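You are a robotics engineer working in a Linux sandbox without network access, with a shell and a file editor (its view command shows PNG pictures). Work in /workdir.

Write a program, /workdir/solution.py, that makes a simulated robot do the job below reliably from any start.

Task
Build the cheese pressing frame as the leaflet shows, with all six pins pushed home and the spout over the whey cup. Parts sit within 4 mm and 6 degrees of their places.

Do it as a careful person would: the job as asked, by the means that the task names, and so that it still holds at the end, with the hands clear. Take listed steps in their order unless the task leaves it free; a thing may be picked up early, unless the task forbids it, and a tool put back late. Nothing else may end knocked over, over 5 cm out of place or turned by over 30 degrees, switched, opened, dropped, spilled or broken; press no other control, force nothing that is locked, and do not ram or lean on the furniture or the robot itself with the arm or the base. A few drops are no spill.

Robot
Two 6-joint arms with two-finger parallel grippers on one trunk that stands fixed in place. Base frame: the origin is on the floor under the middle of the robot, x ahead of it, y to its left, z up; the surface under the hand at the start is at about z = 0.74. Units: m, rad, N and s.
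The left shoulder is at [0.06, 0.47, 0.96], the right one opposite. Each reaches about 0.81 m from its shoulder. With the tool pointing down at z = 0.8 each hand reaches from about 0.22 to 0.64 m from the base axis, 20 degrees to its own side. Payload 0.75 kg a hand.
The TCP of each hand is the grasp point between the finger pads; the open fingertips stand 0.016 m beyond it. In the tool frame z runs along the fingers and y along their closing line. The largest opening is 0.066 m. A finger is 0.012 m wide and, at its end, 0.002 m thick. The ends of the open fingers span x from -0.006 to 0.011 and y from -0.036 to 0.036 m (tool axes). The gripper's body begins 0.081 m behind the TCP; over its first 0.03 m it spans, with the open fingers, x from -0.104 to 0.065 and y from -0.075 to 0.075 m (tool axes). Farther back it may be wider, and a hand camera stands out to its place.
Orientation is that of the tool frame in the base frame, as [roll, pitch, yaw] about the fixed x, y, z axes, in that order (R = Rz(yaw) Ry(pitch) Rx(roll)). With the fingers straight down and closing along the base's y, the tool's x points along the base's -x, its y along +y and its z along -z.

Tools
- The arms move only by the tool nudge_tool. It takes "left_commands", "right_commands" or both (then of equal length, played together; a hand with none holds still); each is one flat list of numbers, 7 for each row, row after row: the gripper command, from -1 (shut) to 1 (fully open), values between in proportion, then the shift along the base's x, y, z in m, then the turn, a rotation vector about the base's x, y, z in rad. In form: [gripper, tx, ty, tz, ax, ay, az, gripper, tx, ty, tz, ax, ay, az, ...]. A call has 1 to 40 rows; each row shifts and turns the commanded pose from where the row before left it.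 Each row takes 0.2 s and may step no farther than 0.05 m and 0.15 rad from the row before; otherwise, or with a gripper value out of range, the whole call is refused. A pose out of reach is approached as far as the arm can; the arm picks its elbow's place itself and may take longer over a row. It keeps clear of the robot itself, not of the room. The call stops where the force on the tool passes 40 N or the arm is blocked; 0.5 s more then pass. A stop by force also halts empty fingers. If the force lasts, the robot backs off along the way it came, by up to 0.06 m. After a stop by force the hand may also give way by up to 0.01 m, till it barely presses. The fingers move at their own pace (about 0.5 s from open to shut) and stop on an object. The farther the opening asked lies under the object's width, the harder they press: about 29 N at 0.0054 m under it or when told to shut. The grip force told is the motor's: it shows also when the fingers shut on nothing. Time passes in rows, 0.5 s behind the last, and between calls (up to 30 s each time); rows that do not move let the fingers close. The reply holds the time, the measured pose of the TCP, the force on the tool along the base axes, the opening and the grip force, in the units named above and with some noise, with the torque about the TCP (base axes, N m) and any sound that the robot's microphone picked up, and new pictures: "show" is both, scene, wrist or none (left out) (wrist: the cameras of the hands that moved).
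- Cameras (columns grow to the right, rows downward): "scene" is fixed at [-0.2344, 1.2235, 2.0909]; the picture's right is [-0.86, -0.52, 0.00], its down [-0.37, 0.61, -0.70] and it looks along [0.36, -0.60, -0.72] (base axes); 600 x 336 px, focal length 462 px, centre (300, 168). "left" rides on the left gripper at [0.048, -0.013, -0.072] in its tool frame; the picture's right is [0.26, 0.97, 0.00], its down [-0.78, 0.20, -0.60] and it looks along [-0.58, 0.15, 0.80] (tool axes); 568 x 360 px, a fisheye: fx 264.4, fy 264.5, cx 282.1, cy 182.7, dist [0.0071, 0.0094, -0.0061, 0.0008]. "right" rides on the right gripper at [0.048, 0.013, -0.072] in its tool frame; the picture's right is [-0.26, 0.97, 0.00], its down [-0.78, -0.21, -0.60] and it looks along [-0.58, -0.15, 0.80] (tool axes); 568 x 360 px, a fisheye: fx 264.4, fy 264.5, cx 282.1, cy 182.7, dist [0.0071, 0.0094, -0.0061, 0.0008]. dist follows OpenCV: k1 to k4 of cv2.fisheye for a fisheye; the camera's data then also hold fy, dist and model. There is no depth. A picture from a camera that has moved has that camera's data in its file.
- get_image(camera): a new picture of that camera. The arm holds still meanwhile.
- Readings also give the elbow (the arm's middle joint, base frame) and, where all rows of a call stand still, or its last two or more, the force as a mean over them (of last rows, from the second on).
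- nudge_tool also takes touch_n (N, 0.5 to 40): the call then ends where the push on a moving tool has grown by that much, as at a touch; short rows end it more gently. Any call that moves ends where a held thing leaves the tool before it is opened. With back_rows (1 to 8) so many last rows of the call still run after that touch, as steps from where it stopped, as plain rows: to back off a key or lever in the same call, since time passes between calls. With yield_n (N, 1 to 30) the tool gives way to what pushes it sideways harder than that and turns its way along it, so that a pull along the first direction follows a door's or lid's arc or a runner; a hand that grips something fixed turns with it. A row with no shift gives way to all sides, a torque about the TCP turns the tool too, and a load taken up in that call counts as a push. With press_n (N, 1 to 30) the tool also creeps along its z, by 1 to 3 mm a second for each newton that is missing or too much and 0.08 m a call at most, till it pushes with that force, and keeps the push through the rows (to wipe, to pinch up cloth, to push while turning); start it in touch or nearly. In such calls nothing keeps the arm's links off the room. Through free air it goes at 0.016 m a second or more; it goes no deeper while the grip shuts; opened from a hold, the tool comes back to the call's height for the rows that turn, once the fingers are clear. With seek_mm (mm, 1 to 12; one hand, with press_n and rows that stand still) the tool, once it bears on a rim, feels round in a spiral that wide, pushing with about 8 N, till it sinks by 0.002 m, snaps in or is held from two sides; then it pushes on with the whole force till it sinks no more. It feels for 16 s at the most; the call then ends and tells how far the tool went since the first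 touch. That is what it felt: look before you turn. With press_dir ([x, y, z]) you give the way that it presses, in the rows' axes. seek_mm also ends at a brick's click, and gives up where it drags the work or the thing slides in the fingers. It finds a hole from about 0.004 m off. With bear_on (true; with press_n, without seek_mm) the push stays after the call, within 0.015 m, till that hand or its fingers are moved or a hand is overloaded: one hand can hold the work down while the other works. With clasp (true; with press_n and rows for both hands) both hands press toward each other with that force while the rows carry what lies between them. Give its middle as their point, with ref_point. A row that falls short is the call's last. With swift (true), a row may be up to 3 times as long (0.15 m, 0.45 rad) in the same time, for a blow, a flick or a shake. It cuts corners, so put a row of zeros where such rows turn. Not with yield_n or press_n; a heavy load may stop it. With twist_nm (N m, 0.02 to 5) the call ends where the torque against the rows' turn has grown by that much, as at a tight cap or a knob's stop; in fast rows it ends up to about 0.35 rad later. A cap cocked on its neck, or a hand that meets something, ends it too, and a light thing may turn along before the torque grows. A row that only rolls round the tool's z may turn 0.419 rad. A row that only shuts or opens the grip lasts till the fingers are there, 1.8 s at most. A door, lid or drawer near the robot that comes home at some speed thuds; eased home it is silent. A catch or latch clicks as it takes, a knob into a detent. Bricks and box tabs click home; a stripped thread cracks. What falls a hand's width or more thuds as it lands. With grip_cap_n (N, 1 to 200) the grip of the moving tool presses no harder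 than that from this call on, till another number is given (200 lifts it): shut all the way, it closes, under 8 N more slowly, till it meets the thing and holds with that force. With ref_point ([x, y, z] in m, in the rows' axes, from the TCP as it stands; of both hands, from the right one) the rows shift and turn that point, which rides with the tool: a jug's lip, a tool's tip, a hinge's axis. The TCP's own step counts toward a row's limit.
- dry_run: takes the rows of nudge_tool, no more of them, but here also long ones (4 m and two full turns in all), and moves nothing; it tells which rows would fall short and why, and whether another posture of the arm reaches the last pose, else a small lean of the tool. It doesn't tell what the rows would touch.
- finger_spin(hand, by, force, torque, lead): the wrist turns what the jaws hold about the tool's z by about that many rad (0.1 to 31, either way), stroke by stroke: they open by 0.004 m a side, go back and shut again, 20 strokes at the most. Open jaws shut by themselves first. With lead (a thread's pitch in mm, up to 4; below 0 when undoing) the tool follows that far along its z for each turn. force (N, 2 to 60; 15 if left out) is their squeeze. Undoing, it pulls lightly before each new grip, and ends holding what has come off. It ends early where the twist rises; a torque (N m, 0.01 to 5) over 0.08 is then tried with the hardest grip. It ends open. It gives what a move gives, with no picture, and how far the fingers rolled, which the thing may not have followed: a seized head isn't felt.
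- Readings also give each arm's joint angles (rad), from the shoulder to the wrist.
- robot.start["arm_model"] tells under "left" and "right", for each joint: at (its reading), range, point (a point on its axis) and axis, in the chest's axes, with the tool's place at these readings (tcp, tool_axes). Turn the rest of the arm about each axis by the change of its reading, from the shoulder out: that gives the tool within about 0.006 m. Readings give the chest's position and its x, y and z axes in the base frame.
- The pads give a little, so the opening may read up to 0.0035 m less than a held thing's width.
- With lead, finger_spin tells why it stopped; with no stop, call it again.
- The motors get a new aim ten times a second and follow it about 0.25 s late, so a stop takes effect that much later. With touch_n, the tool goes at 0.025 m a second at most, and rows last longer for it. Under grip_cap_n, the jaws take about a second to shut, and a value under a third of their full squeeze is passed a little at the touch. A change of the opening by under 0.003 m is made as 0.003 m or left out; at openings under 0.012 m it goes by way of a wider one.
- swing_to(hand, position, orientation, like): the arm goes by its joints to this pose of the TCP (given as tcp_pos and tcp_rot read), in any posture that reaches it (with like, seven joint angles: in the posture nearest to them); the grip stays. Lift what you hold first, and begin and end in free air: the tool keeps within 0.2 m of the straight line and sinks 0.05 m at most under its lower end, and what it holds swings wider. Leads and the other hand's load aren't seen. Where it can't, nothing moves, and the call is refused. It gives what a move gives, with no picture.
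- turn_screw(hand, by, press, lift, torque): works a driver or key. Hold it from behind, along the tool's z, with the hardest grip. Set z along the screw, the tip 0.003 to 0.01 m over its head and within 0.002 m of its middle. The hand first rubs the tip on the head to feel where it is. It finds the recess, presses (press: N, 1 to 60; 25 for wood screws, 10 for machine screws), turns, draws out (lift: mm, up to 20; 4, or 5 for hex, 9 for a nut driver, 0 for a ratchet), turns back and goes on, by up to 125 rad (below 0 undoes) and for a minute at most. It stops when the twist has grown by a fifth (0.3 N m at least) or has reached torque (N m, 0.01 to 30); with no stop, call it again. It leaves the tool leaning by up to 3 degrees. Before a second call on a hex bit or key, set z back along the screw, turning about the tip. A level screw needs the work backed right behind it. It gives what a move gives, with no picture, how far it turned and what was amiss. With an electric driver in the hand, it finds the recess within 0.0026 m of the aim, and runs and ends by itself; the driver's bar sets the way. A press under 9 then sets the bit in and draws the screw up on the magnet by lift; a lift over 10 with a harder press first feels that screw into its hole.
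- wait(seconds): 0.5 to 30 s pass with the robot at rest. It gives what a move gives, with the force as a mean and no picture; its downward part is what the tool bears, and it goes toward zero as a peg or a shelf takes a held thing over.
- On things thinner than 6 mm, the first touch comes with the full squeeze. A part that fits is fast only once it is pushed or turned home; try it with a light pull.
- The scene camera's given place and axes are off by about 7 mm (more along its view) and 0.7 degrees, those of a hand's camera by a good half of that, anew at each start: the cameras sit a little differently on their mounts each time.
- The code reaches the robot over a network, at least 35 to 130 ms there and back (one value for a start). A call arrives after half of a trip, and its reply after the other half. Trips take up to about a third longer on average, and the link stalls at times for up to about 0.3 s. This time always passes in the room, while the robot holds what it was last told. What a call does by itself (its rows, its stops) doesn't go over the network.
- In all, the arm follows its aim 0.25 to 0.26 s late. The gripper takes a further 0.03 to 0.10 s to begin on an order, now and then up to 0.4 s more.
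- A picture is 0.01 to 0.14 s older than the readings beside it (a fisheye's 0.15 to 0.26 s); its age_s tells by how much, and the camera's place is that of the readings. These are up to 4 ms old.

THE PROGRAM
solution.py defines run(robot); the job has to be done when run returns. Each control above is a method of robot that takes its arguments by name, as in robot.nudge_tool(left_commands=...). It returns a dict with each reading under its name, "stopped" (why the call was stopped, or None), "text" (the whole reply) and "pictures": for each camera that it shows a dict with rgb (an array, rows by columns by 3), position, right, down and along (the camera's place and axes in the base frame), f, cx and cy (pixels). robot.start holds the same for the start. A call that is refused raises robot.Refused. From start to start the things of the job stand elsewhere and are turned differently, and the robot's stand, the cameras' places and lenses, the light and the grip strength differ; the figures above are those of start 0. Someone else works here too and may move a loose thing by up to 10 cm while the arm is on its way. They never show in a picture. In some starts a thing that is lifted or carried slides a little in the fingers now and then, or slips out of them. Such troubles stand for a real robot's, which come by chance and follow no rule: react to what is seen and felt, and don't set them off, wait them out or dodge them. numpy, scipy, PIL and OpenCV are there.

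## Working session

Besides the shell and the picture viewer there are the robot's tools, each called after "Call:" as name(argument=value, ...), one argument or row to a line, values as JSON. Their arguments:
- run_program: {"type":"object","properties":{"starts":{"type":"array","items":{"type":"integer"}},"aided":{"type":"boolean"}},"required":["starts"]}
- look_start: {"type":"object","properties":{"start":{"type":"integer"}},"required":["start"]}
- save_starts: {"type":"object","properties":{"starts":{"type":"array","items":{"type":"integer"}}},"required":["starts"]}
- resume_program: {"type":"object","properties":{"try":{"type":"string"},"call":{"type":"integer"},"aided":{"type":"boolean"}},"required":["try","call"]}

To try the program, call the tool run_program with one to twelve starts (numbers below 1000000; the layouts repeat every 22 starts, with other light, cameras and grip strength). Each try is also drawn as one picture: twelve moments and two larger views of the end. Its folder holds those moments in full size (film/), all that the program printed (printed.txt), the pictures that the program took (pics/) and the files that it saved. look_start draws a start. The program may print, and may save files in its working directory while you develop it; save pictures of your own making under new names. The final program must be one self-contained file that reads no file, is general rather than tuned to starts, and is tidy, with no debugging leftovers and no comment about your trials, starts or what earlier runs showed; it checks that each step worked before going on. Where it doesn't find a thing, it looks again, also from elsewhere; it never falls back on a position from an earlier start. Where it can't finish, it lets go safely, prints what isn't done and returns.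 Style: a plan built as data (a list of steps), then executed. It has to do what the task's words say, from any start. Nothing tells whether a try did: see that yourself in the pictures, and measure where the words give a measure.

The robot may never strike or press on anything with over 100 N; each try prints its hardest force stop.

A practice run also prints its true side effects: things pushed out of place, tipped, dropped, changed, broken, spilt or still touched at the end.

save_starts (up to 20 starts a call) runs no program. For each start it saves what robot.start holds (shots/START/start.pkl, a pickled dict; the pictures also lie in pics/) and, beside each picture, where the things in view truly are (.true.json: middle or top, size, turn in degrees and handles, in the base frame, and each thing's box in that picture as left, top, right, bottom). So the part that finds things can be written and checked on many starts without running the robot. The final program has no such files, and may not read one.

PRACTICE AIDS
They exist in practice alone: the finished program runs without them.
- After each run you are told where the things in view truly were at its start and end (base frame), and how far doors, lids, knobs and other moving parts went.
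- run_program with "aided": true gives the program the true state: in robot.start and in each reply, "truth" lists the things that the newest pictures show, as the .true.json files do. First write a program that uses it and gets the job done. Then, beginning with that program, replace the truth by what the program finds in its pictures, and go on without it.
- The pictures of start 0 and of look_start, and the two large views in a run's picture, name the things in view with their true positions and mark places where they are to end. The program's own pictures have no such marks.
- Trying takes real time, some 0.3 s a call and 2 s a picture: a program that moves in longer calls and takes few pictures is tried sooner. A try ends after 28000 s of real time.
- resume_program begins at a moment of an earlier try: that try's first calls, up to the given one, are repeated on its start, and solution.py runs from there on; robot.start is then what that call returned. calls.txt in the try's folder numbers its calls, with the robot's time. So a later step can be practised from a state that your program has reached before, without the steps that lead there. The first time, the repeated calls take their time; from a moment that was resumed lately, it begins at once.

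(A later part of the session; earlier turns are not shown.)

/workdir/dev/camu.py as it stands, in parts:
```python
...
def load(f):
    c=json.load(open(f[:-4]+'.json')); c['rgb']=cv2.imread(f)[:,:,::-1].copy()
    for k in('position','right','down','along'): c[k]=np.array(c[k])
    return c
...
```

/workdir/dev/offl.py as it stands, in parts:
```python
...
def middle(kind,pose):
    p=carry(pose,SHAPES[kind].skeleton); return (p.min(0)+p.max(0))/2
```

```bash
cd /workdir && cat src/i_grips.py src/j_scene.py dev/core.py dev/offl.py dev/surv.py dev/t.py dev/par.sh; cat solution.py
```

```text
# ---------------------------------------------------------------- grips

@dataclass(eq=False)
class Grip:
    """A way to hold a part. A skewed grip is only good for setting the part down elsewhere."""
    tool: np.ndarray        # the tool's pose in the part's frame
    pad: np.ndarray         # where the pads touch, in the tool's frame
    width: float
    cost: float
    skewed: bool = False


def grips_at(point, closing, down, width, below, tilts, cost=0.0, skew=0):
    """Grips on a point (mm) with the fingertips reaching so far below it, for tilts about the closing line.

    The tilts are given with their costs; a positive one leans the fingers toward closing x down.
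    Each comes twice: with the camera on the leading side and on the trailing side.
    """
    closing, down = np.array(closing, float), np.array(down, float)
    skewing = turn(np.cross(closing, down) * skew * DEG)
    for (tilt, extra), sign in itertools.product(tilts.items(), (1, -1)):
        z = skewing @ turn(closing * tilt * DEG) @ down
        y = skewing @ closing * sign
        sunk = below - (width / 2 + 8) * abs(np.sin(skew * DEG))
        pad = np.array([3.2, 0, 16 - (sunk - 5 * abs(np.sin(tilt * DEG))) / np.cos(tilt * DEG)]) * MM
        rotation = np.column_stack([np.cross(y, z), y, z])
        yield Grip(frame(np.array(point) * MM - rotation @ pad, rotation), pad, width * MM, cost + extra, skew != 0)


def either_way(tilts):
    return {sign * tilt: cost for tilt, cost in tilts.items() for sign in (1, -1)}


LEANS = {0: 0.0, 12: 0.0, 22: 0.05, 30: 0.15, 37: 0.35, 43: 0.7}


def stick_grips(heights, width):
    """For the posts and the plunger, which lie on their side and are fitted upright."""
    below, tilts = width / 2 - 2.5, either_way({0: 0.5, 12: 0.3, 22: 0.05, 30: 0.0, 37: 0.2, 43: 0.6})
    for height, cost in heights.items():
        yield from grips_at((0, 0, height), EX, EY, width, below, tilts, cost)
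    for skew in (-22, -14, 14, 22):
        yield from grips_at((0, 0, min(heights)), EX, EY, width, below, either_way({0: 0, 20: 0}), abs(skew) / 15, skew)


def beam_grips(places, width, height):
    below = height / 2 - 2.2
    for y, cost in places.items():
        yield from grips_at((0, y, height / 2), EX, -EZ, width, below, either_way(LEANS), cost)
        for skew in (-16, -9, 9, 16):
            yield from grips_at((0, y, height / 2), EX, -EZ, width, below, either_way({0: 0, 22: 0}), cost + abs(skew) / 10, skew)


def wall_grips(angles, radius, z, below):
    for angle in angles * DEG:
        outward = np.array([np.cos(angle), np.sin(angle), 0])
        yield from grips_at(radius * outward + z * EZ, outward, -EZ, 3.7, below, either_way(LEANS))


def round_grips(z, width, below):
    return grips_at((0, 0, z), EX, -EZ, width, below, LEANS)


def pin_grips():
    tilts = either_way({0: 0.5, 12: 0.4, 22: 0.15, 30: 0.0, 37: 0.2})
    yield from grips_at((-13, 0, 0), EY, -EZ, 15.8, 5.8, tilts)
    yield from grips_at((-13, 0, 0), EY, -EZ, 15.8, 3.8, tilts, 0.6)


def spins(axis, count):
    return np.array([frame(rotation=rotation) for rotation in turns(axis, np.arange(count) * 2 * np.pi / count)])


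# For each part its grips, and the turns that leave it the same.
GRIPS = {kind: (list(grips), symmetries) for kind, (grips, symmetries) in {
    "tall post": (stick_grips({85: 0.0, 102: 0.1}, 25.8), spins(2, 2)),
    "short post": (stick_grips({75: 0.0, 98: 0.2}, 25.8), spins(2, 2)),
    "plunger": (stick_grips({70: 0.3, 84: 0.0, 108: 0.2}, 19.0), spins(2, 2)),
    "guide bar": (beam_grips({0: 0.0, 22: 0.1, -22: 0.1, 45: 0.4, -45: 0.4}, 37.8, 17.6), spins(2, 2)),
    "lever": (beam_grips({-45: 0.1, -26: 0.0, 30: 0.4, 48: 0.6, -75: 0.4, -105: 0.9}, 10.8, 20.6), spins(2, 1)),
    "dish": (wall_grips(np.arange(-150, 151, 15), 48.2, 14.5, 5), spins(2, 1)),
    "mould": (wall_grips(np.zeros(1), 36.2, 52.5, 7.5), spins(2, 24)),
    "cup": (round_grips(20, 43.4, 10), spins(2, 24)),
    "follower": (round_grips(20, 31.4, 9.5), spins(2, 24)),
    "peg": (round_grips(48, 10.4, 12), spins(2, 24)),
    "large weight": (round_grips(8, 54, 5.7), spins(2, 24)),
    "middling weight": (round_grips(8, 44, 5.7), spins(2, 24)),
    "small weight": (round_grips(8, 34, 5.7), spins(2, 24)),
    "pin": (pin_grips(), spins(0, 36)),
}.items()}
MAX_GAP = 66 * MM


# ---------------------------------------------------------------- collisions and routes

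def skin(shape, spacing):
    """Points about the spacing apart on the surface of a shape, its corners among them."""
    low, high = shape.skeleton.min(0), shape.skeleton.max(0)
    points = np.random.default_rng(0).uniform(low - 2 * MM, high + 2 * MM, (20000, 3))
    for _ in range(2):
        depth = shape.distance(points)
        slope = np.column_stack([shape.distance(points + 1e-5 * axis) - depth for axis in np.eye(3)])
        points = points - unit(slope) * depth[:, None]
    points = np.vstack([shape.skeleton, points[np.abs(shape.distance(points)) < 0.3 * MM]])
    chosen, apart = [], np.full(len(points), np.inf)
    while apart.max() > 0.75 * spacing:
        chosen.append(np.argmax(apart))
        apart = np.minimum(apart, np.linalg.norm(points - points[chosen[-1]], axis=1))
    return points[chosen]


@functools.cache
def part_skin(kind):
    return skin(SHAPES[kind], 12 * MM)


@functools.cache
def hand_skin():
    """Points on the hand with its fingers shut, the way each one moves as they open, and the room each one needs."""
    tips = [(x, sign * y, 16) for x in (-1.6, 3.2, 8.1) for y in (0.01, 2.5) for sign in (1, -1)]
    fine, coarse, palm = skin(finger_shape(0.001), 6 * MM), skin(finger_shape(0.001), 13 * MM), skin(PALM, 22 * MM)
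    fingers = np.vstack([fine[fine[:, 2] > -0.012], coarse[coarse[:, 2] <= -0.012]])
    fingers[:, 1] -= 0.5 * MM * np.sign(fingers[:, 1])
    fingers = np.vstack([np.array(tips) * MM, fingers])
    points = np.vstack([fingers, palm])
    opening = np.concatenate([np.sign(fingers[:, 1]) / 2, np.zeros(len(palm))])[:, None] * EY
    return points, opening, np.interp(-points[:, 2], [-0.012, 0.04, 0.08, 0.2], np.array([0.8, 3, 6, 12]) * MM)


def arm_bodies(belief, side):
    """One arm and its hand, as obstacles."""
    limb = belief.limbs[side]
    _, elbow, wrist = limb.chain.links(limb.joints + limb.offsets)
    links = Shape(20)
    links.tube(limb.chain.shoulder / MM, elbow[0] / MM, 60)
    links.tube(elbow[0] / MM, wrist[0] / MM, 48)
    return [Body(links, np.eye(4))] + belief.hand_bodies(side)


class Scene:
    """The obstacles for one arm, as the belief has them now."""

    FAR = 30 * MM

    def __init__(self, belief, side, without=(), alone=False):
        self.belief, self.side, self.limb = belief, side, belief.limbs[side]
        self.things = {thing: Body(thing.shape, belief.pose(thing)) for thing in belief.things
                       if not thing.lost and thing.holder != side and thing not in without}
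        pillar = Shape(20)
        pillar.disc(-220, 40, 95)
        self.fixtures = belief.table.fixtures + [Body(pillar, frame(self.limb.chain.shoulder))]
        self.other = [] if alone else arm_bodies(belief, other_side(side))

    def distances(self, points, bodies):
        """For rows of points the distance of each to the nearest body, if that is near."""
        flat = points.reshape(-1, 3)
        best, low, high = np.full(len(flat), 1.0), flat.min(0), flat.max(0)
        for body in bodies:
            centre, radius = carry(body.pose, body.shape.ball[0]), body.shape.ball[1] + 2.5 * self.FAR
            if (centre + radius < low).any() or (centre - radius > high).any():
                continue
            corners = carry(body.pose, body.shape.skeleton)
            start, end = corners.min(0) - 2.5 * self.FAR, corners.max(0) + 2.5 * self.FAR
            near = np.flatnonzero((flat[:, 2] < end[2]) & (flat[:, 1] > start[1]) & (flat[:, 1] < end[1])
                                  & (flat[:, 0] > start[0]) & (flat[:, 0] < end[0]))
            if len(near):
                best[near] = np.minimum(best[near], body.shape.distance(carry(inverse(body.pose), flat[near])))
        return best.reshape(points.shape[:-1])

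    def room(self, joints, gap, load=None, mates=(), extra=()):
        """The room to spare, up to FAR, at true joint angles: from the table, and from everything else.

        The load is a kind of part and its pose in the tool's frame (one for all, or one for each row).
        It may touch its mates; the hand may not.
        """
        tools, elbows, wrists = self.limb.chain.links(joints)
        points, opening, needs = hand_skin()
        hand = points + opening * np.reshape(gap, (-1, 1, 1))
        hand = hand @ tools[:, :3, :3].transpose(0, 2, 1) + tools[:, None, :3, 3]
        fore = wrists[:, None] + np.linspace(0, 1, 8)[:, None] * (elbows - wrists)[:, None]
        bodies = list(self.things.values()) + list(extra)
        points, needs = np.concatenate([hand, fore], 1), np.concatenate([needs, np.full(8, 55 * MM)])
        table = (points[..., 2] - TABLE - needs).min(1)
        rest = (self.distances(points, bodies + self.fixtures) - needs).min(1)
        if self.other:
            rest = np.minimum(rest, (self.distances(points[:, ::-2], self.other) - needs[::-2]).min(1) - 15 * MM)
        if load:
            poses = tools @ load[1]
            points = part_skin(load[0]) @ poses[:, :3, :3].transpose(0, 2, 1) + poses[:, None, :3, 3]
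            bodies = [body for thing, body in self.things.items() if thing not in mates]
            rest = np.minimum(rest, self.distances(points, bodies + self.fixtures + self.other).min(1))
            if not mates:
                table = np.minimum(table, points[..., 2].min(1) - TABLE)
        return np.minimum(table, self.FAR), np.minimum(rest, self.FAR)

    def route(self, goal, gap):
        """Waypoints (true joint angles) of a free way from where the arm is to the goal, or None."""
        chain, rng, held = self.limb.chain, self.belief.rng, self.belief.held(self.side)
        load = held and (held.kind, held.pose)
        ends = np.array([self.limb.joints + self.limb.offsets, goal])
        tools = chain.links(ends)[0]
        end_room = np.minimum(*self.room(ends, gap, load))
        upright = held and held.kind in ("cup", "dish", "mould")

        def free(joints):
            poses = chain.links(joints)[0]
            away = np.min([np.linalg.norm(poses[:, :3, 3] - tool[:3, 3], axis=1) + 0.1 * np.abs(joints - end).max(1)
                           + 4 * (room - 2 * MM) for tool, end, room in zip(tools, ends, end_room)], axis=0)
            good = np.minimum(*self.room(joints, gap, load)) >= np.minimum(away / 4, 22 * MM)
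            return good & ((poses @ held.pose)[:, 2, 2] > 0.85) if upright else good

        nodes, blocked, checked = ends, set(), set()
        for batch in range(5):
            count = 12 * batch
            share = rng.uniform(0, 1, (count, 1))
            drawn = ends[0] * share + ends[1] * (1 - share) + rng.normal(0, 0.08 * batch, (count, 6)) * (1, 1, 1, 0.7, 0.7, 1)
            drawn[:, 1] -= rng.uniform(0.1, 0.6, count)
            if batch == 1:
                raised = [shifted(tool, up * EZ + back * unit((chain.shoulder - tool[:3, 3]) * (1, 1, 0)))
                          for tool in tools for up in (0.04, 0.09, 0.16, 0.25) for back in (0, 0.08)]
                drawn = np.vstack([drawn, chain.solve(np.array(raised))])
            drawn = drawn[np.isfinite(chain.strain(drawn))]
            nodes = np.vstack([nodes, drawn[free(drawn)]]) if len(drawn) else nodes
            lengths = np.linalg.norm((nodes[:, None] - nodes) * (0.5, 0.5, 0.4, 0.15, 0.2, 0.12), axis=2)
            for _ in range(40):
                costs = lengths + 0.03
                for i, j in blocked:
                    costs[i, j] = costs[j, i] = 0
                previous = dijkstra(costs, indices=1, return_predecessors=True)[1]
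                if previous[0] < 0:
                    break
                path = [0]
                while path[-1] != 1:
                    path.append(previous[path[-1]])
                for i, j in zip(path, path[1:]):
                    if (i, j) not in checked and not free(np.linspace(nodes[i], nodes[j], int(lengths[i, j] / 0.014) + 2)).all():
                        blocked.add((i, j))
                        break
                    checked.add((i, j))
                else:
                    return nodes[path]
        return None
# loads the source files into one namespace
import glob,sys,os
sys.path.insert(0,'/workdir/dev')
for _f in sorted(glob.glob('/workdir/src/*.py')):
    exec(compile(open(_f).read(),_f,'exec'),globals())
import pickle,json,time
DBG=[]
globals().setdefault("DEBUG",lambda *a:DBG.append(a))
from camu import pics,sheet
np.set_printoptions(precision=4, suppress=True, linewidth=170)
def tcp_of(r,side):
    a=r[side+'_tcp_rot']; return frame(r[side+'_tcp_pos'],rz(a[2])@ry(a[1])@rx(a[0]))
def draw(view,bodies,screens=(),scale=2,crop=None,gamma=1,flip=True):
    im=cv2.resize((255*(view.rgb/255)**gamma).astype(np.uint8),None,fx=scale,fy=scale,interpolation=cv2.INTER_CUBIC)
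    for k,b in enumerate(bodies):
        _,_,px=visible(view,b,screens)
        for u,v in (px+0.5)*scale-0.5:
            cv2.circle(im,(int(u*16),int(v*16)),12,[(0,255,0),(255,0,255),(0,255,255)][k%3],-1,cv2.LINE_AA,4)
    if crop is not None:
        x,y,w,h=[int(c*scale) for c in crop]; x=int(np.clip(x,0,im.shape[1]-w)); y=int(np.clip(y,0,im.shape[0]-h)); im=im[y:y+h,x:x+w]
    return im[::-1,::-1] if flip else im
from core import *
import re
os.chdir('/workdir')
FILES={int(re.search(r'start(\d+)',f)[1]):f for f in glob.glob('runs/009_start*/log.pkl')+glob.glob('runs/01[01]_start*/log.pkl')}
NAMES={'spouted dish':'dish','knobbed pin':'pin','press lever':'lever','forked plunger':'plunger','weight peg':'peg','middling iron weight':'middling weight','baby cheese mould':'mould','small iron weight':'small weight','large iron weight':'large weight','blue follower':'follower','whey cup':'cup'}
def load(n):
    L=pickle.load(open(FILES[n],'rb')); P=[e for e in L if e['kind']=='pic']; T={}
    for p in [L[0]['start']]+P:
        for x in p['truth']: T[(NAMES.get(x['name'],x['name']),tuple(np.round(x['centre'],2)))]=x
    return L[0]['start'],P,[(k[0],np.array(x['centre']),x) for k,x in T.items()]
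def middle(kind,pose):
    p=carry(pose,SHAPES[kind].skeleton); return (p.min(0)+p.max(0))/2
from offl import *
def survey(n):
    st,P,T=load(n); b=Belief(st); shots=[]; bad=[]
    for i in (2,1,3,0,4,5,6,7,8,9,10,11):
        e=P[i]; b.read(e['r']); s=Shot(b,e['side'],e['pic'])
        if i<4: s.calibrate()
        for th,ok in s.track_all().items():
            if ok is False: bad.append((i,th.kind,np.round(th.last,2).tolist()))
        s.discover(['base'],0.5); s.map_table(); s.discover(KINDS); s.drift=b.limbs[s.side].drift*[1e3,1e3,1e3,57,57,57]; shots.append(s)
    return b,shots,T,bad
def mosaic(b,shots):
    Y,X=np.meshgrid(np.arange(0.8,-0.9,-0.003),np.arange(1.0,0.1,-0.003)); G=np.stack([X,Y,X*0+.745],-1); best=np.full(X.shape,9.); im=np.zeros(X.shape+(3,),np.uint8)
    for s in shots:
        v=s.view; px=v.project(G); d=np.linalg.norm(G-v.pose[:3,3],axis=-1)+9*~v.shows(px); m=d<best; best[m]=d[m]; im[m]=v.lookup(v.rgb,px)[m]
    for t in b.things+b.table.fixtures:
        for p in carry(t.pose,t.shape.skeleton[::3]): im[int(np.clip((1-p[0])/.003+.5,0,299)),int(np.clip((.8-p[1])/.003+.5,0,566))]=(0,255,0) if t.shape is not SHAPES['pin'] else (255,0,255)
    return im
if __name__=='__main__':
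  for n in map(int,sys.argv[1:]):
    t0=time.time(); b,shots,T,bad=survey(n)
    off=[(t.kind,min((middle(t.kind,t.pose)-x[1] for x in T if x[0]==t.kind),key=np.linalg.norm)) for t in b.things if any(x[0]==t.kind for x in T)]
    m=np.median([o for k,o in off],0)
    print(n,'missing',{k:(b.missing(k),[(round(float(h.merit),2),round(float(h.whole),2)) for h in b.hints if h.kind.name==k and not b.occupied(k,h.pose)]) for k in KINDS if b.missing(k)},'wrong',[(k,int(np.linalg.norm(o-m)*1e3)) for k,o in off if np.linalg.norm(o-m)>0.017],'bad',bad,round(time.time()-t0),flush=True)
    np.save(f'/tmp/drift{n}.npy',[s.drift for s in shots]); cv2.imwrite(f'v/m{n}.png',mosaic(b,shots)[...,::-1]); b.hints=[]; pickle.dump((b,T),open(f'dev/bel{n}.pkl','wb'))
from surv import *
O=(2,1,3,0,4,5,6,7,8,9,10,11); ims=[]
n=26; st,P,T=load(n); b=Belief(st)
for i in O[:6]:
    e=P[i]; b.read(e['r']); s=Shot(b,e['side'],e['pic'])
    if i<4: s.calibrate()
    r=s.track_all(); s.discover(['base'],0.5); s.map_table(); s.discover(KINDS)
    print(i,[(t.kind,np.round(t.last,2).tolist()) for t in b.things[:2]],b.limbs[s.side].offsets)
    B=[Body(t.shape,t.pose) for t in b.things]; ims.append(draw(s.view,B,B,scale=1))
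sheet(ims,'v/a.png',3)
export OMP_NUM_THREADS=1 OPENBLAS_NUM_THREADS=1
(python $@ 22 23 24 25 26 27 28 29 30 31 > /tmp/o1 2>&1 &  python $@ 32 33 34 35 36 37 38 39 40 41 > /tmp/o2 2>&1; wait); cat /tmp/o1 /tmp/o2
import numpy as np, cv2, pickle, time
from scipy.spatial.transform import Rotation as Rot
np.set_printoptions(precision=4, suppress=True, linewidth=160)
def Rrpy(r): return Rot.from_euler('xyz', r).as_matrix()
def Rv(v): return Rot.from_rotvec(v).as_matrix()
def logR(R): return Rot.from_matrix(R).as_rotvec()
def Rz(a): c,s=np.cos(a),np.sin(a); return np.array([[c,-s,0],[s,c,0],[0,0,1.]])
def Ry(a): c,s=np.cos(a),np.sin(a); return np.array([[c,0,s],[0,1.,0],[-s,0,c]])
def Rx(a): c,s=np.cos(a),np.sin(a); return np.array([[1.,0,0],[0,c,-s],[0,s,c]])
DOWN=np.diag([-1.,1,-1])
D=np.pi/180
LO=np.array([-3.054,-1.815,0.035,-3.054,-1.83,-3.054]);HI=np.array([3.054,1.22,3.1,3.054,2.199,3.054])
def fk(side,q):
    s=1 if side=='right' else -1
    p=np.array([0.06,-0.47*s,0.96]); R=Rz(s*q[0])@Ry(q[1]); p=p+R@[0.06,0,0.3]
    R=R@Ry(q[2]); p=p+R@[0,0,0.3]; R=R@Rz(s*q[3])@Ry(q[4])@Rz(s*q[5])
    return p+R[:,2]*0.1997,R
def ik(side,p,R):
    s=1 if side=='right' else -1
    w=p-R[:,2]*0.1997-np.array([0.06,-0.47*s,0.96]); a=np.arctan2(w[1],w[0]); r=np.hypot(w[0],w[1]); d=np.linalg.norm(w)
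    l1=np.hypot(.3,.06); c=(d*d-l1*l1-.09)/(2*l1*.3)
    if abs(c)>1: return []
    e=np.arccos(c); t=np.arctan2(r,w[2])-np.arctan2(.3*np.sin(e),l1+.3*np.cos(e)); o=np.arctan2(.06,.3)
    q2=t-o; q3=e+o
    M=(Rz(a)@Ry(q2+q3)).T@R; out=[]
    for f in (1,-1):
        q=np.array([s*a,q2,q3,s*np.arctan2(f*M[1,2],f*M[0,2]),f*np.arccos(np.clip(M[2,2],-1,1)),s*np.arctan2(f*M[2,1],-f*M[2,0])])
        if (q>LO).all() and (q<HI).all(): out.append(q)
    return out
LOG=[]
def save(name='log.pkl'): pickle.dump(LOG,open(name,'wb'))
class Arm:
    def __init__(s, robot, side):
        s.robot=robot; s.side=side; s.r=robot.start; s.sg=1 if side=='left' else -1
        s.p,s.R=s.read(); s.g=s.r[side+'_finger_gap']/0.033-1; s.g=min(1,s.g)
    def read(s):
        return np.array(s.r[s.side+'_tcp_pos']), Rrpy(s.r[s.side+'_tcp_rot'])
    def q(s): return np.delete(s.r[s.side+'_joint angles'],2)
    def go(s,p=None,R=None,g=None,step=0.03,rstep=0.1,hold=0,verbose=True,**kw):
        p=s.p if p is None else np.array(p,float); R=s.R if R is None else R
        if g is not None: s.g=g
        dp=p-s.p; dr=logR(R@s.R.T)
        n=max(1,int(np.ceil(max(np.linalg.norm(dp)/step,np.linalg.norm(dr)/rstep))))
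        rows=[[s.g,*(dp/n),*(dr/n)]]*n+[[s.g,0,0,0,0,0,0]]*hold
        while rows:
            ch,rows=rows[:40],rows[40:]
            s.r=s.robot.nudge_tool(**{s.side+'_commands':[float(x) for r in ch for x in r]},**kw)
            if s.r['stopped']: break
        s.p,s.R=p,R
        mp,mR=s.read()
        LOG.append(dict(kind='move',side=s.side,p=p,R=R,r={k:v for k,v in s.r.items() if k!='pictures'}))
        if verbose or s.r['stopped']:
            print(s.side,'cmd',p,'err',mp-p,'rerr',logR(mR@R.T),'F',s.r[s.side+'_wrist_force'],'gap',s.r[s.side+'_finger_gap'],'stop',s.r['stopped'],'t',s.r['clock'])
        if np.linalg.norm(mp-p)>0.03 or np.linalg.norm(logR(mR@R.T))>0.15:
            print('OFF',s.r['text'][-400:]); s.p,s.R=mp,mR
        return s.r
    def pic(s,tag=''):
        r=s.robot.get_image(camera=s.side)
        LOG.append(dict(kind='pic',tag=tag,side=s.side,pic=r['pictures'][s.side],truth=r.get('truth'),r={k:v for k,v in s.r.items() if k!='pictures'}))
        return r
    def view(s,target,dist,yaw=0,pitch=0,tag='',off=0):
        R=Rz(yaw*D)@Ry(-pitch*D)@DOWN
        a=np.array([-0.58,0.15*s.sg,0.80]); a=Ry(off*D)@a
        p=np.array(target)-dist*(R@a)-R@np.array([0.048,-0.013*s.sg,-0.072])
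        sol=[q for q in ik(s.side,p,R) if q[4]>0]
        if not sol or p[2]<0.80: print('skip',tag,p); return
        if np.linalg.norm(p-s.p)>0.08 and min(p[2],s.p[2])<0.88:
            s.go([s.p[0],s.p[1],max(s.p[2],0.88)],verbose=False) if ik(s.side,np.array([s.p[0],s.p[1],max(s.p[2],0.88)]),s.R) else None
        s.go(p,R,hold=2,verbose=False,step=0.04,rstep=0.14); s.pic(tag)
def run(robot):
    A={s:Arm(robot,s) for s in('left','right')}
    LOG.append(dict(kind='start',start=robot.start))
    for tl,tr in (((0.36,0.10),(0.34,-0.14)),((0.57,0.14),(0.56,-0.10)),((0.64,0.40),(0.66,-0.33)),((0.50,0.55),(0.52,-0.46)),((0.32,0.52),(0.32,-0.44)),((0.40,0.32),(0.42,-0.27))):
        cmd={}
        T={}
        for (s,a),t in zip(A.items(),(tl,tr)):
            d=np.array(t)-[0.06,0.47*a.sg]; az=np.arctan2(d[1],d[0]); tilt=np.interp(np.hypot(*d),[0.3,0.5,0.7],[28,20,5])
            R=Rz(az*0.7)@Ry(tilt*D)@DOWN; ax=R@np.array([-0.58,0.15*a.sg,0.80]); c=np.array([*t,0.74])-ax*0.33/-ax[2]; p=c-R@np.array([0.048,-0.013*a.sg,-0.072]); T[s]=(p,R)
            if not ik(s,p,R): print('no ik',s,t)
        n=max(int(np.ceil(max(np.linalg.norm(T[s][0]-a.p)/0.04,np.linalg.norm(logR(T[s][1]@a.R.T))/0.12))) for s,a in A.items())
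        for s,a in A.items():
            p,R=T[s]; cmd[s+'_commands']=[1,*((p-a.p)/n),*(logR(R@a.R.T)/n)]*n+[1,0,0,0,0,0,0]*2; cmd[s+'_commands']=[float(v) for v in cmd[s+'_commands']]; a.p,a.R=p,R
        r=robot.nudge_tool(**cmd)
        if r['stopped']: print(r['stopped'])
        for s,a in A.items(): a.r=r; a.pic()
    save()
```

View /workdir/start0/pics/000_scene.png

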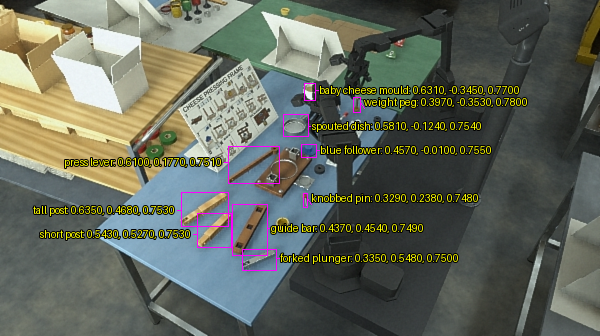

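View /workdir/v/m23.png

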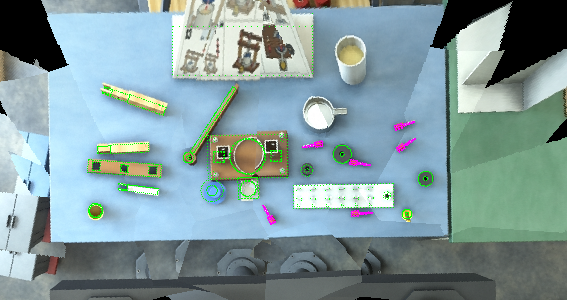

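```bash
cd /workdir && ls runs runs/005_start17 runs/009_start23; tail -5 runs/009_start23/calls.txt; python - <<'E'
import pickle
L=pickle.load(open('runs/009_start23/log.pkl','rb'))
print(L[0]['start'].keys()); print(L[1]['r']['text']); print(L[1]['r'].keys())
print({k:v for k,v in L[1]['pic'].items() if k!='rgb'})
E
cat dev/camu.py
```

```text
runs:
002_start1
003_start0
004_start17
005_start17
006_start0
006_start1
007_start3
009_start23
010_start22
010_start24
010_start25
010_start26
010_start27
010_start28
010_start29
010_start30
010_start31
010_start32
011_start33
011_start34
011_start35
011_start36
011_start37
011_start38
011_start39
011_start40
011_start41

runs/005_start17:
calls.txt
film
film.png
log.pkl
pics
printed.txt
solution.py

runs/009_start23:
calls.txt
film
film.png
log.pkl
pics
printed.txt
solution.py
14 12.1 s get_image
15 12.3 s get_image
16 14.3 s nudge_tool
17 14.5 s get_image
18 14.6 s get_image
dict_keys(['stopped', 'text', 'clock', 'left_tcp_pos', 'left_tcp_rot', 'left_wrist_force', 'left_moment', 'left_finger_gap', 'left_grip_force', 'left_joint angles', 'left_elbow', 'right_tcp_pos', 'right_tcp_rot', 'right_wrist_force', 'right_moment', 'right_finger_gap', 'right_grip_force', 'right_joint angles', 'right_elbow', 'chest position', 'chest axes', 'truth', 'pictures', 'arm_model'])
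clock: 2.2
left_tcp_pos: [0.2813, 0.1075, 0.9823]
left_tcp_rot: [-3.141, -0.381, 2.529]
left_wrist_force: [6.3, -7.8, -0.6]
left_mean force: [5.36, -7.97, 0.07]
left_moment: [0.01, -0.07, 0.0]
left_finger_gap: 0.066
left_grip_force: 0.0
left_joint angles: [0.963, 0.494, 0.0, 1.169, 0.133, 1.834, 0.361]
left_elbow: [0.171, 0.31, 1.196]
right_tcp_pos: [0.2683, -0.1458, 0.9837]
right_tcp_rot: [3.141, -0.393, -2.538]
right_wrist_force: [-5.1, -6.6, -1.4]
right_mean force: [-5.04, -5.77, -2.19]
right_moment: [0.09, -0.18, 0.0]
right_finger_gap: 0.066
right_grip_force: 0.1
right_joint angles: [0.935, 0.361, 0.0, 1.382, 0.127, 1.772, 0.332]
right_elbow: [0.1561, -0.3401, 1.22]
left joints allow a turn about the tool's z of: [3.316, -2.618]
right joints allow a turn about the tool's z of: [2.618, -3.316]
chest position: [0.0001, 0.0001, 0.9599]
chest axes: [[1.0, 0.0, 0.0], [0.0, 1.0, 0.0], [0.0, 0.0, 1.0]]
dict_keys(['stopped', 'text', 'clock', 'left_tcp_pos', 'left_tcp_rot', 'left_wrist_force', 'left_mean force', 'left_moment', 'left_finger_gap', 'left_grip_force', 'left_joint angles', 'left_elbow', 'right_tcp_pos', 'right_tcp_rot', 'right_wrist_force', 'right_mean force', 'right_moment', 'right_finger_gap', 'right_grip_force', 'right_joint angles', 'right_elbow', "left joints allow a turn about the tool's z of", "right joints allow a turn about the tool's z of", 'chest position', 'chest axes', 'truth'])
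{'position': array([0.2595, 0.107 , 1.0678]), 'right': array([0.3608, 0.9279, 0.0941]), 'down': array([ 0.8889, -0.3726,  0.2666]), 'along': array([ 0.2824, -0.0125, -0.9592]), 'f': 264.4, 'cx': 282.1, 'cy': 182.7, 'fy': 264.5, 'dist': array([ 0.0071,  0.0094, -0.0061,  0.0008]), 'model': 'fisheye', 'age_s': 0.232}
import numpy as np, cv2, json
np.set_printoptions(precision=4, suppress=True, linewidth=160)
def load(f):
    c=json.load(open(f[:-4]+'.json')); c['rgb']=cv2.imread(f)[:,:,::-1].copy()
    for k in('position','right','down','along'): c[k]=np.array(c[k])
    return c
def ray(c,u,v):
    x=(np.asarray(u,float)-c['cx'])/c['f']; y=(np.asarray(v,float)-c['cy'])/c.get('fy',c['f'])
    if 'dist' in c:
        rd=np.hypot(x,y)+1e-12; th=rd.copy(); k=c['dist']
        for _ in range(8): th=rd/(1+k[0]*th**2+k[1]*th**4+k[2]*th**6+k[3]*th**8)
        d=np.stack([x/rd*np.sin(th),y/rd*np.sin(th),np.cos(th)],-1)
    else: d=np.stack([x,y,np.ones_like(x)],-1); d/=np.linalg.norm(d,axis=-1,keepdims=True)
    return d@np.array([c['right'],c['down'],c['along']])
def proj(c,P):
    q=(np.asarray(P)-c['position'])@np.array([c['right'],c['down'],c['along']]).T
    if 'dist' in c:
        r=np.hypot(q[...,0],q[...,1])+1e-12; th=np.arctan2(r,q[...,2]); k=c['dist']
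        s=th*(1+k[0]*th**2+k[1]*th**4+k[2]*th**6+k[3]*th**8)/r
    else: s=1/q[...,2]
    return np.stack([q[...,0]*s*c['f']+c['cx'],q[...,1]*s*c.get('fy',c['f'])+c['cy']],-1)
def tri(obs):
    A=np.zeros((3,3));b=np.zeros(3)
    for c,u,v in obs:
        d=ray(c,u,v);M=np.eye(3)-np.outer(d,d);A+=M;b+=M@c['position']
    return np.linalg.solve(A,b)
def ortho(c,o,ex,ey,w,h,res):
    X,Y=np.meshgrid(np.arange(0,w,res),np.arange(0,h,res))
    uv=proj(c,np.array(o)+X[...,None]*np.array(ex)+Y[...,None]*np.array(ey)).astype(np.float32)
    return cv2.remap(c['rgb'],uv[...,0],uv[...,1],cv2.INTER_CUBIC)
import pickle
def pics(f): return [e for e in pickle.load(open(f,'rb')) if e['kind']=='pic']
def sheet(ims,name,cols=3,labels=None,scale=1):
    out=[]
    for i,im in enumerate(ims):
        im=np.ascontiguousarray(im[:,:,::-1])
        if scale!=1: im=cv2.resize(im,None,fx=scale,fy=scale,interpolation=cv2.INTER_CUBIC if scale>1 else cv2.INTER_AREA)
        if labels is not None: cv2.putText(im,str(labels[i]),(4,16),0,0.55,(0,255,255),1,cv2.LINE_AA)
        out.append(im)
    while len(out)%cols: out.append(np.zeros_like(out[0]))
    cv2.imwrite(name,np.vstack([np.hstack(out[r:r+cols]) for r in range(0,len(out),cols)]))
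```

View /workdir/v/leaf_right.png

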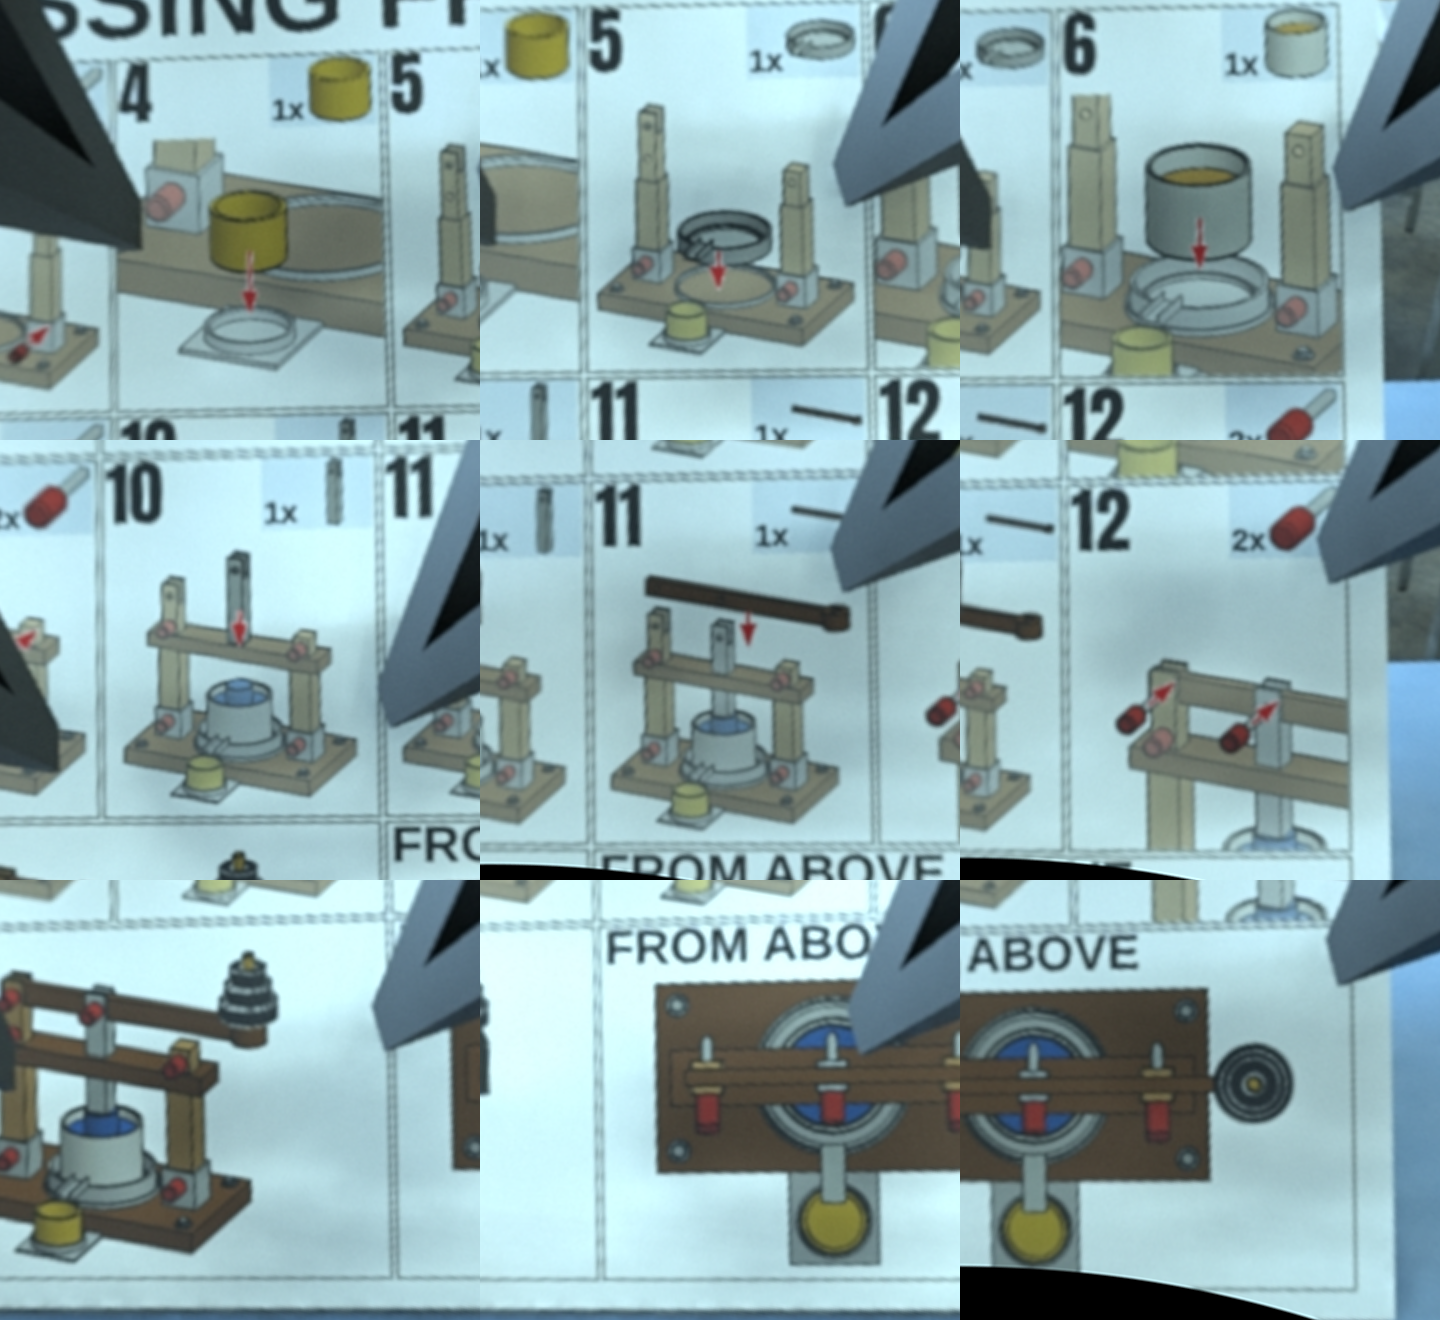

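```bash
cd /workdir && cat runs/005_start17/printed.txt | head -30; python - <<'E'
import sys; sys.path.insert(0,'dev')
from offl import *
for n in range(22,42):
    b,T=pickle.load(open(f'dev/bel{n}.pkl','rb'))
    print(n,' '.join(f"{''.join(w[0] for w in t.kind.split()) if ' ' in t.kind else t.kind[:3]}({middle(t.kind,t.pose)[0]*100:.0f},{middle(t.kind,t.pose)[1]*100:.0f})" for t in sorted(b.things,key=lambda t:t.kind)))
E
```

```text
[ 0.0003 -0.0004  0.0002] [-0.0003  0.0004 -0.0004] [array([0.9843, 0.6436, 0.907 , 0.0015, 1.6085, 0.9777])]
[ 0.0002  0.     -0.    ] [-0.      0.0011  0.0002] [array([0.3673, 0.1255, 1.5379, 0.0017, 1.4925, 0.3655])]
right cmd [ 0.3  -0.42  1.  ] err [0.0014 0.0015 0.0023] rerr [0.0016 0.     0.0016] F [4.2, 1.2, 2.2] gap 0.066 stop None t 1.8
skip base [0.3843 0.024  0.9267]
skip base [ 0.4037 -0.0302  0.9118]
skip base [0.4051 0.033  0.8702]
skip lever [0.5062 0.0645 0.8304]
OFF 0.003, 3.141]
right_wrist_force: [0.6, 0.4, -0.8]
right_moment: [0.03, 0.03, 0.03]
right_finger_gap: 0.066
right_grip_force: 0.0
right_joint angles: [0.204, -0.36, 0.0, 2.133, 0.002, 1.367, 0.202]
right_elbow: [0.0109, -0.4801, 1.2619]
left joints allow a turn about the tool's z of: [2.967, -2.967]
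chest position: [0.0001, -0.0, 0.96]
chest axes: [[1.0, 0.0, 0.0], [0.0, 1.0, 0.0], [0.0, 0.0, 1.0]]
left cmd [0.3 0.3 1. ] err [ 0.0051 -0.0044  0.0085] rerr [ 0.0085 -0.012  -0.0085] F [4.5, -3.5, 0.6] gap 0.066 stop None t 73.9
left cmd [0.3  0.42 1.  ] err [ 0.0052 -0.003   0.0093] rerr [ 0.0066 -0.014  -0.0015] F [4.9, -0.5, 0.6] gap 0.066 stop None t 75.3
skip base [0.294 0.082 0.928]
skip base [0.3843 0.076  0.9267]
skip base [0.3615 0.031  0.8995]
skip base [ 0.3854 -0.0139  0.894 ]
skip base [0.3326 0.1429 0.8761]
skip base [0.4037 0.1302 0.9118]
skip base [0.4051 0.067  0.8702]
skip base [0.352 0.067 0.848]
skip socket [ 0.4003 -0.0305  0.8497]
right cmd [ 0.3 -0.3  1. ] err [-0.0009  0.     -0.0039] rerr [-0.0086  0.01    0.0066] F [-0.2, -0.2, -4.2] gap 0.066 stop None t 137.8
147.33592700958252
22 bas(45,14) cup(34,38) dis(59,-13) fol(46,-1) gb(44,45) lw(44,-13) mw(36,6) mou(63,-35) peg(40,-36) pin(45,-22) pin(40,-25) pin(48,-35) pin(43,-29) pin(29,-0) pin(33,23) pr(34,-14) plu(34,54) sp(54,52) sw(29,-34)
23 bas(50,6) cup(37,51) fol(43,17) gb(50,43) lw(54,-23) lev(63,17) mw(47,-48) peg(36,-42) pin(36,-1) pin(36,-28) pin(57,-14) pin(51,-28) pin(57,-42) pin(62,-41) pr(41,-23) plu(43,39) sp(56,43) sw(49,-12) tp(70,40)
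24 bas(45,20) cup(37,26) dis(58,-7) fol(39,-33) gb(49,48) lw(44,-7) lev(58,21) mw(46,-16) mou(61,-22) peg(47,-0) pin(42,8) pin(25,-12) pin(50,-18) pin(46,-9) pin(49,-26) pin(28,0) pr(32,-0) plu(39,46) sp(56,53) sw(32,-23)
25 bas(45,10) cup(33,16) dis(61,-14) fol(45,-6) gb(47,35) lw(46,-18) lev(62,9) mw(54,-27) mou(68,-32) peg(41,-40) pin(37,-1) pin(37,7) pin(33,-10) pin(29,-24) pin(52,-31) pr(36,-19) plu(39,43) sp(61,32) sw(48,-39) tp(70,37)
26 bas(45,-0) cup(72,20) dis(59,-19) fol(46,-17) gb(41,34) lw(47,-26) mou(60,-48) peg(68,-36) pin(38,-4) pin(36,8) pin(29,-16) pin(29,5) pin(49,-33) pin(35,-5) pr(36,-29) plu(30,36) sp(49,31) sw(49,-41) tp(62,35)
27 bas(39,20) cup(28,41) dis(56,-2) fol(42,1) gb(42,44) lw(42,-7) lev(51,22) mw(47,-18) mou(62,-25) peg(23,-19) pin(35,11) pin(38,-8) pin(31,-31) pin(40,-26) pin(49,-26) pin(26,12) pr(26,-8) plu(37,62) sp(54,56) sw(40,-19) tp(63,54)
28 bas(45,10) cup(35,31) dis(58,-14) fol(31,5) gb(47,37) lw(39,-42) lev(62,11) mw(63,-33) mou(75,-25) peg(46,-16) pin(40,15) pin(27,-26) pin(44,-30) pin(51,-39) pin(55,16) pin(61,-32) pr(33,-18) plu(36,50) sw(42,-7)
29 bas(40,15) cup(37,64) dis(53,-6) fol(40,-1) gb(24,38) lw(40,-13) lev(53,19) mw(45,-37) peg(48,-22) pin(40,-18) pin(28,-34) pin(50,-30) pin(44,-41) pin(32,8) pin(27,19) pr(31,-14) plu(34,40) sp(44,48) sw(41,-29)
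30 bas(40,10) cup(24,55) dis(55,-12) fol(41,-7) gb(33,33) lw(42,-17) mw(47,-32) mou(30,-43) peg(28,-28) pin(35,0) pin(38,-18) pin(25,-15) pin(27,14) pin(34,11) pin(42,-37) pr(31,-18) plu(24,40) sp(44,50) sw(38,-29)
31 bas(40,20) cup(35,40) dis(55,10) fol(41,5) gb(40,64) lw(31,-33) lev(27,25) mw(51,-27) peg(39,-31) pin(52,23) pin(40,-12) pin(39,-24) pin(47,-15) pin(30,-10) pin(21,1) pr(29,-7) plu(31,62) sp(50,43) sw(49,-4)
32 bas(40,6) cup(25,28) fol(25,14) gb(42,32) lw(60,-43) lev(56,10) mw(30,-3) mou(34,-44) peg(52,-30) pin(40,-16) pin(42,-22) pin(41,-28) pin(58,-30) pin(28,5) pin(50,-44) pr(31,-23) plu(35,48) sw(44,-31)
33 bas(40,5) cup(25,18) dis(56,-20) fol(38,-14) gb(45,37) lw(49,-33) lev(56,12) mw(53,-8) mou(68,-28) peg(44,-45) pin(34,-2) pin(42,17) pin(26,-41) pin(26,-34) pin(38,-36) pin(27,2) pr(25,-23) plu(32,30) sp(52,36) sw(22,-43) tp(58,37)
34 bas(39,15) cup(24,33) dis(53,-8) fol(39,-5) gb(44,51) lw(40,-15) lev(52,24) mw(65,-18) mou(52,-23) peg(39,-36) pin(35,1) pin(25,-34) pin(32,-15) pin(34,-31) pin(24,9) pr(26,-12) plu(33,57) sp(51,49) sw(41,-24)
35 bas(40,-5) cup(40,10) dis(54,-32) fol(26,-13) gb(39,31) lw(31,-58) lev(55,5) mw(70,-29) mou(59,-48) peg(37,-31) pin(33,2) pin(41,-38) pin(38,-26) pin(60,-16) pin(37,-61) pin(39,-48) pr(30,-34) plu(28,31) sp(53,28) sw(22,-54) tp(60,30)
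36 bas(41,14) cup(60,31) dis(51,-6) fol(36,-2) gb(46,40) lw(62,-27) lev(53,20) mw(34,-20) mou(53,-29) peg(45,-30) pin(37,-21) pin(30,-11) pin(26,-32) pin(63,-18) pin(38,-30) pin(25,13) pr(24,-7) plu(32,41) sp(55,46) sw(26,-39)
37 bas(44,15) cup(43,38) dis(61,-6) fol(41,-1) gb(50,42) lw(45,-13) lev(60,24) mw(32,-32) peg(56,-35) pin(32,5) pin(39,8) pin(28,-28) pin(42,-20) pin(49,-13) pin(31,15) pr(31,-8) plu(41,53) sp(55,51) sw(57,-27) tp(63,49)
38 bas(44,20) cup(54,56) dis(57,-3) fol(29,15) lw(68,-10) lev(59,20) mw(48,-9) mou(67,-29) peg(46,-21) pin(46,-3) pin(47,-28) pin(31,30) pin(29,23) pin(34,-28) pin(60,-22) pr(35,-9) plu(29,57) sp(50,42) sw(55,-20) tp(62,54)
39 bas(35,5) cup(28,25) dis(46,-20) fol(34,-13) gb(36,36) lw(37,-23) mw(55,-33) mou(46,-37) peg(30,-43) pin(42,18) pin(32,-22) pin(32,-28) pin(23,-41) pin(25,5) pin(57,-37) pr(26,-24) plu(28,44) sp(45,38) sw(37,-39) tp(54,34)
40 bas(40,15) cup(26,40) dis(56,-9) fol(43,-2) gb(41,46) lw(38,-31) lev(57,16) mw(26,-32) mou(55,-34) peg(26,-7) pin(36,-5) pin(37,-19) pin(42,-27) pin(28,8) pin(32,15) pin(61,-19) pr(26,-12) plu(34,49) sp(53,49) sw(33,-39)
41 bas(40,15) cup(45,32) dis(58,-0) fol(44,-3) gb(44,60) lw(42,-12) lev(58,23) mw(58,-34) mou(55,-24) peg(26,-32) pin(39,-14) pin(23,-22) pin(37,-31) pin(44,-25) pin(30,6) pin(29,17) pr(29,-16) plu(33,53) sp(51,48) sw(62,-12) tp(61,52)
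```

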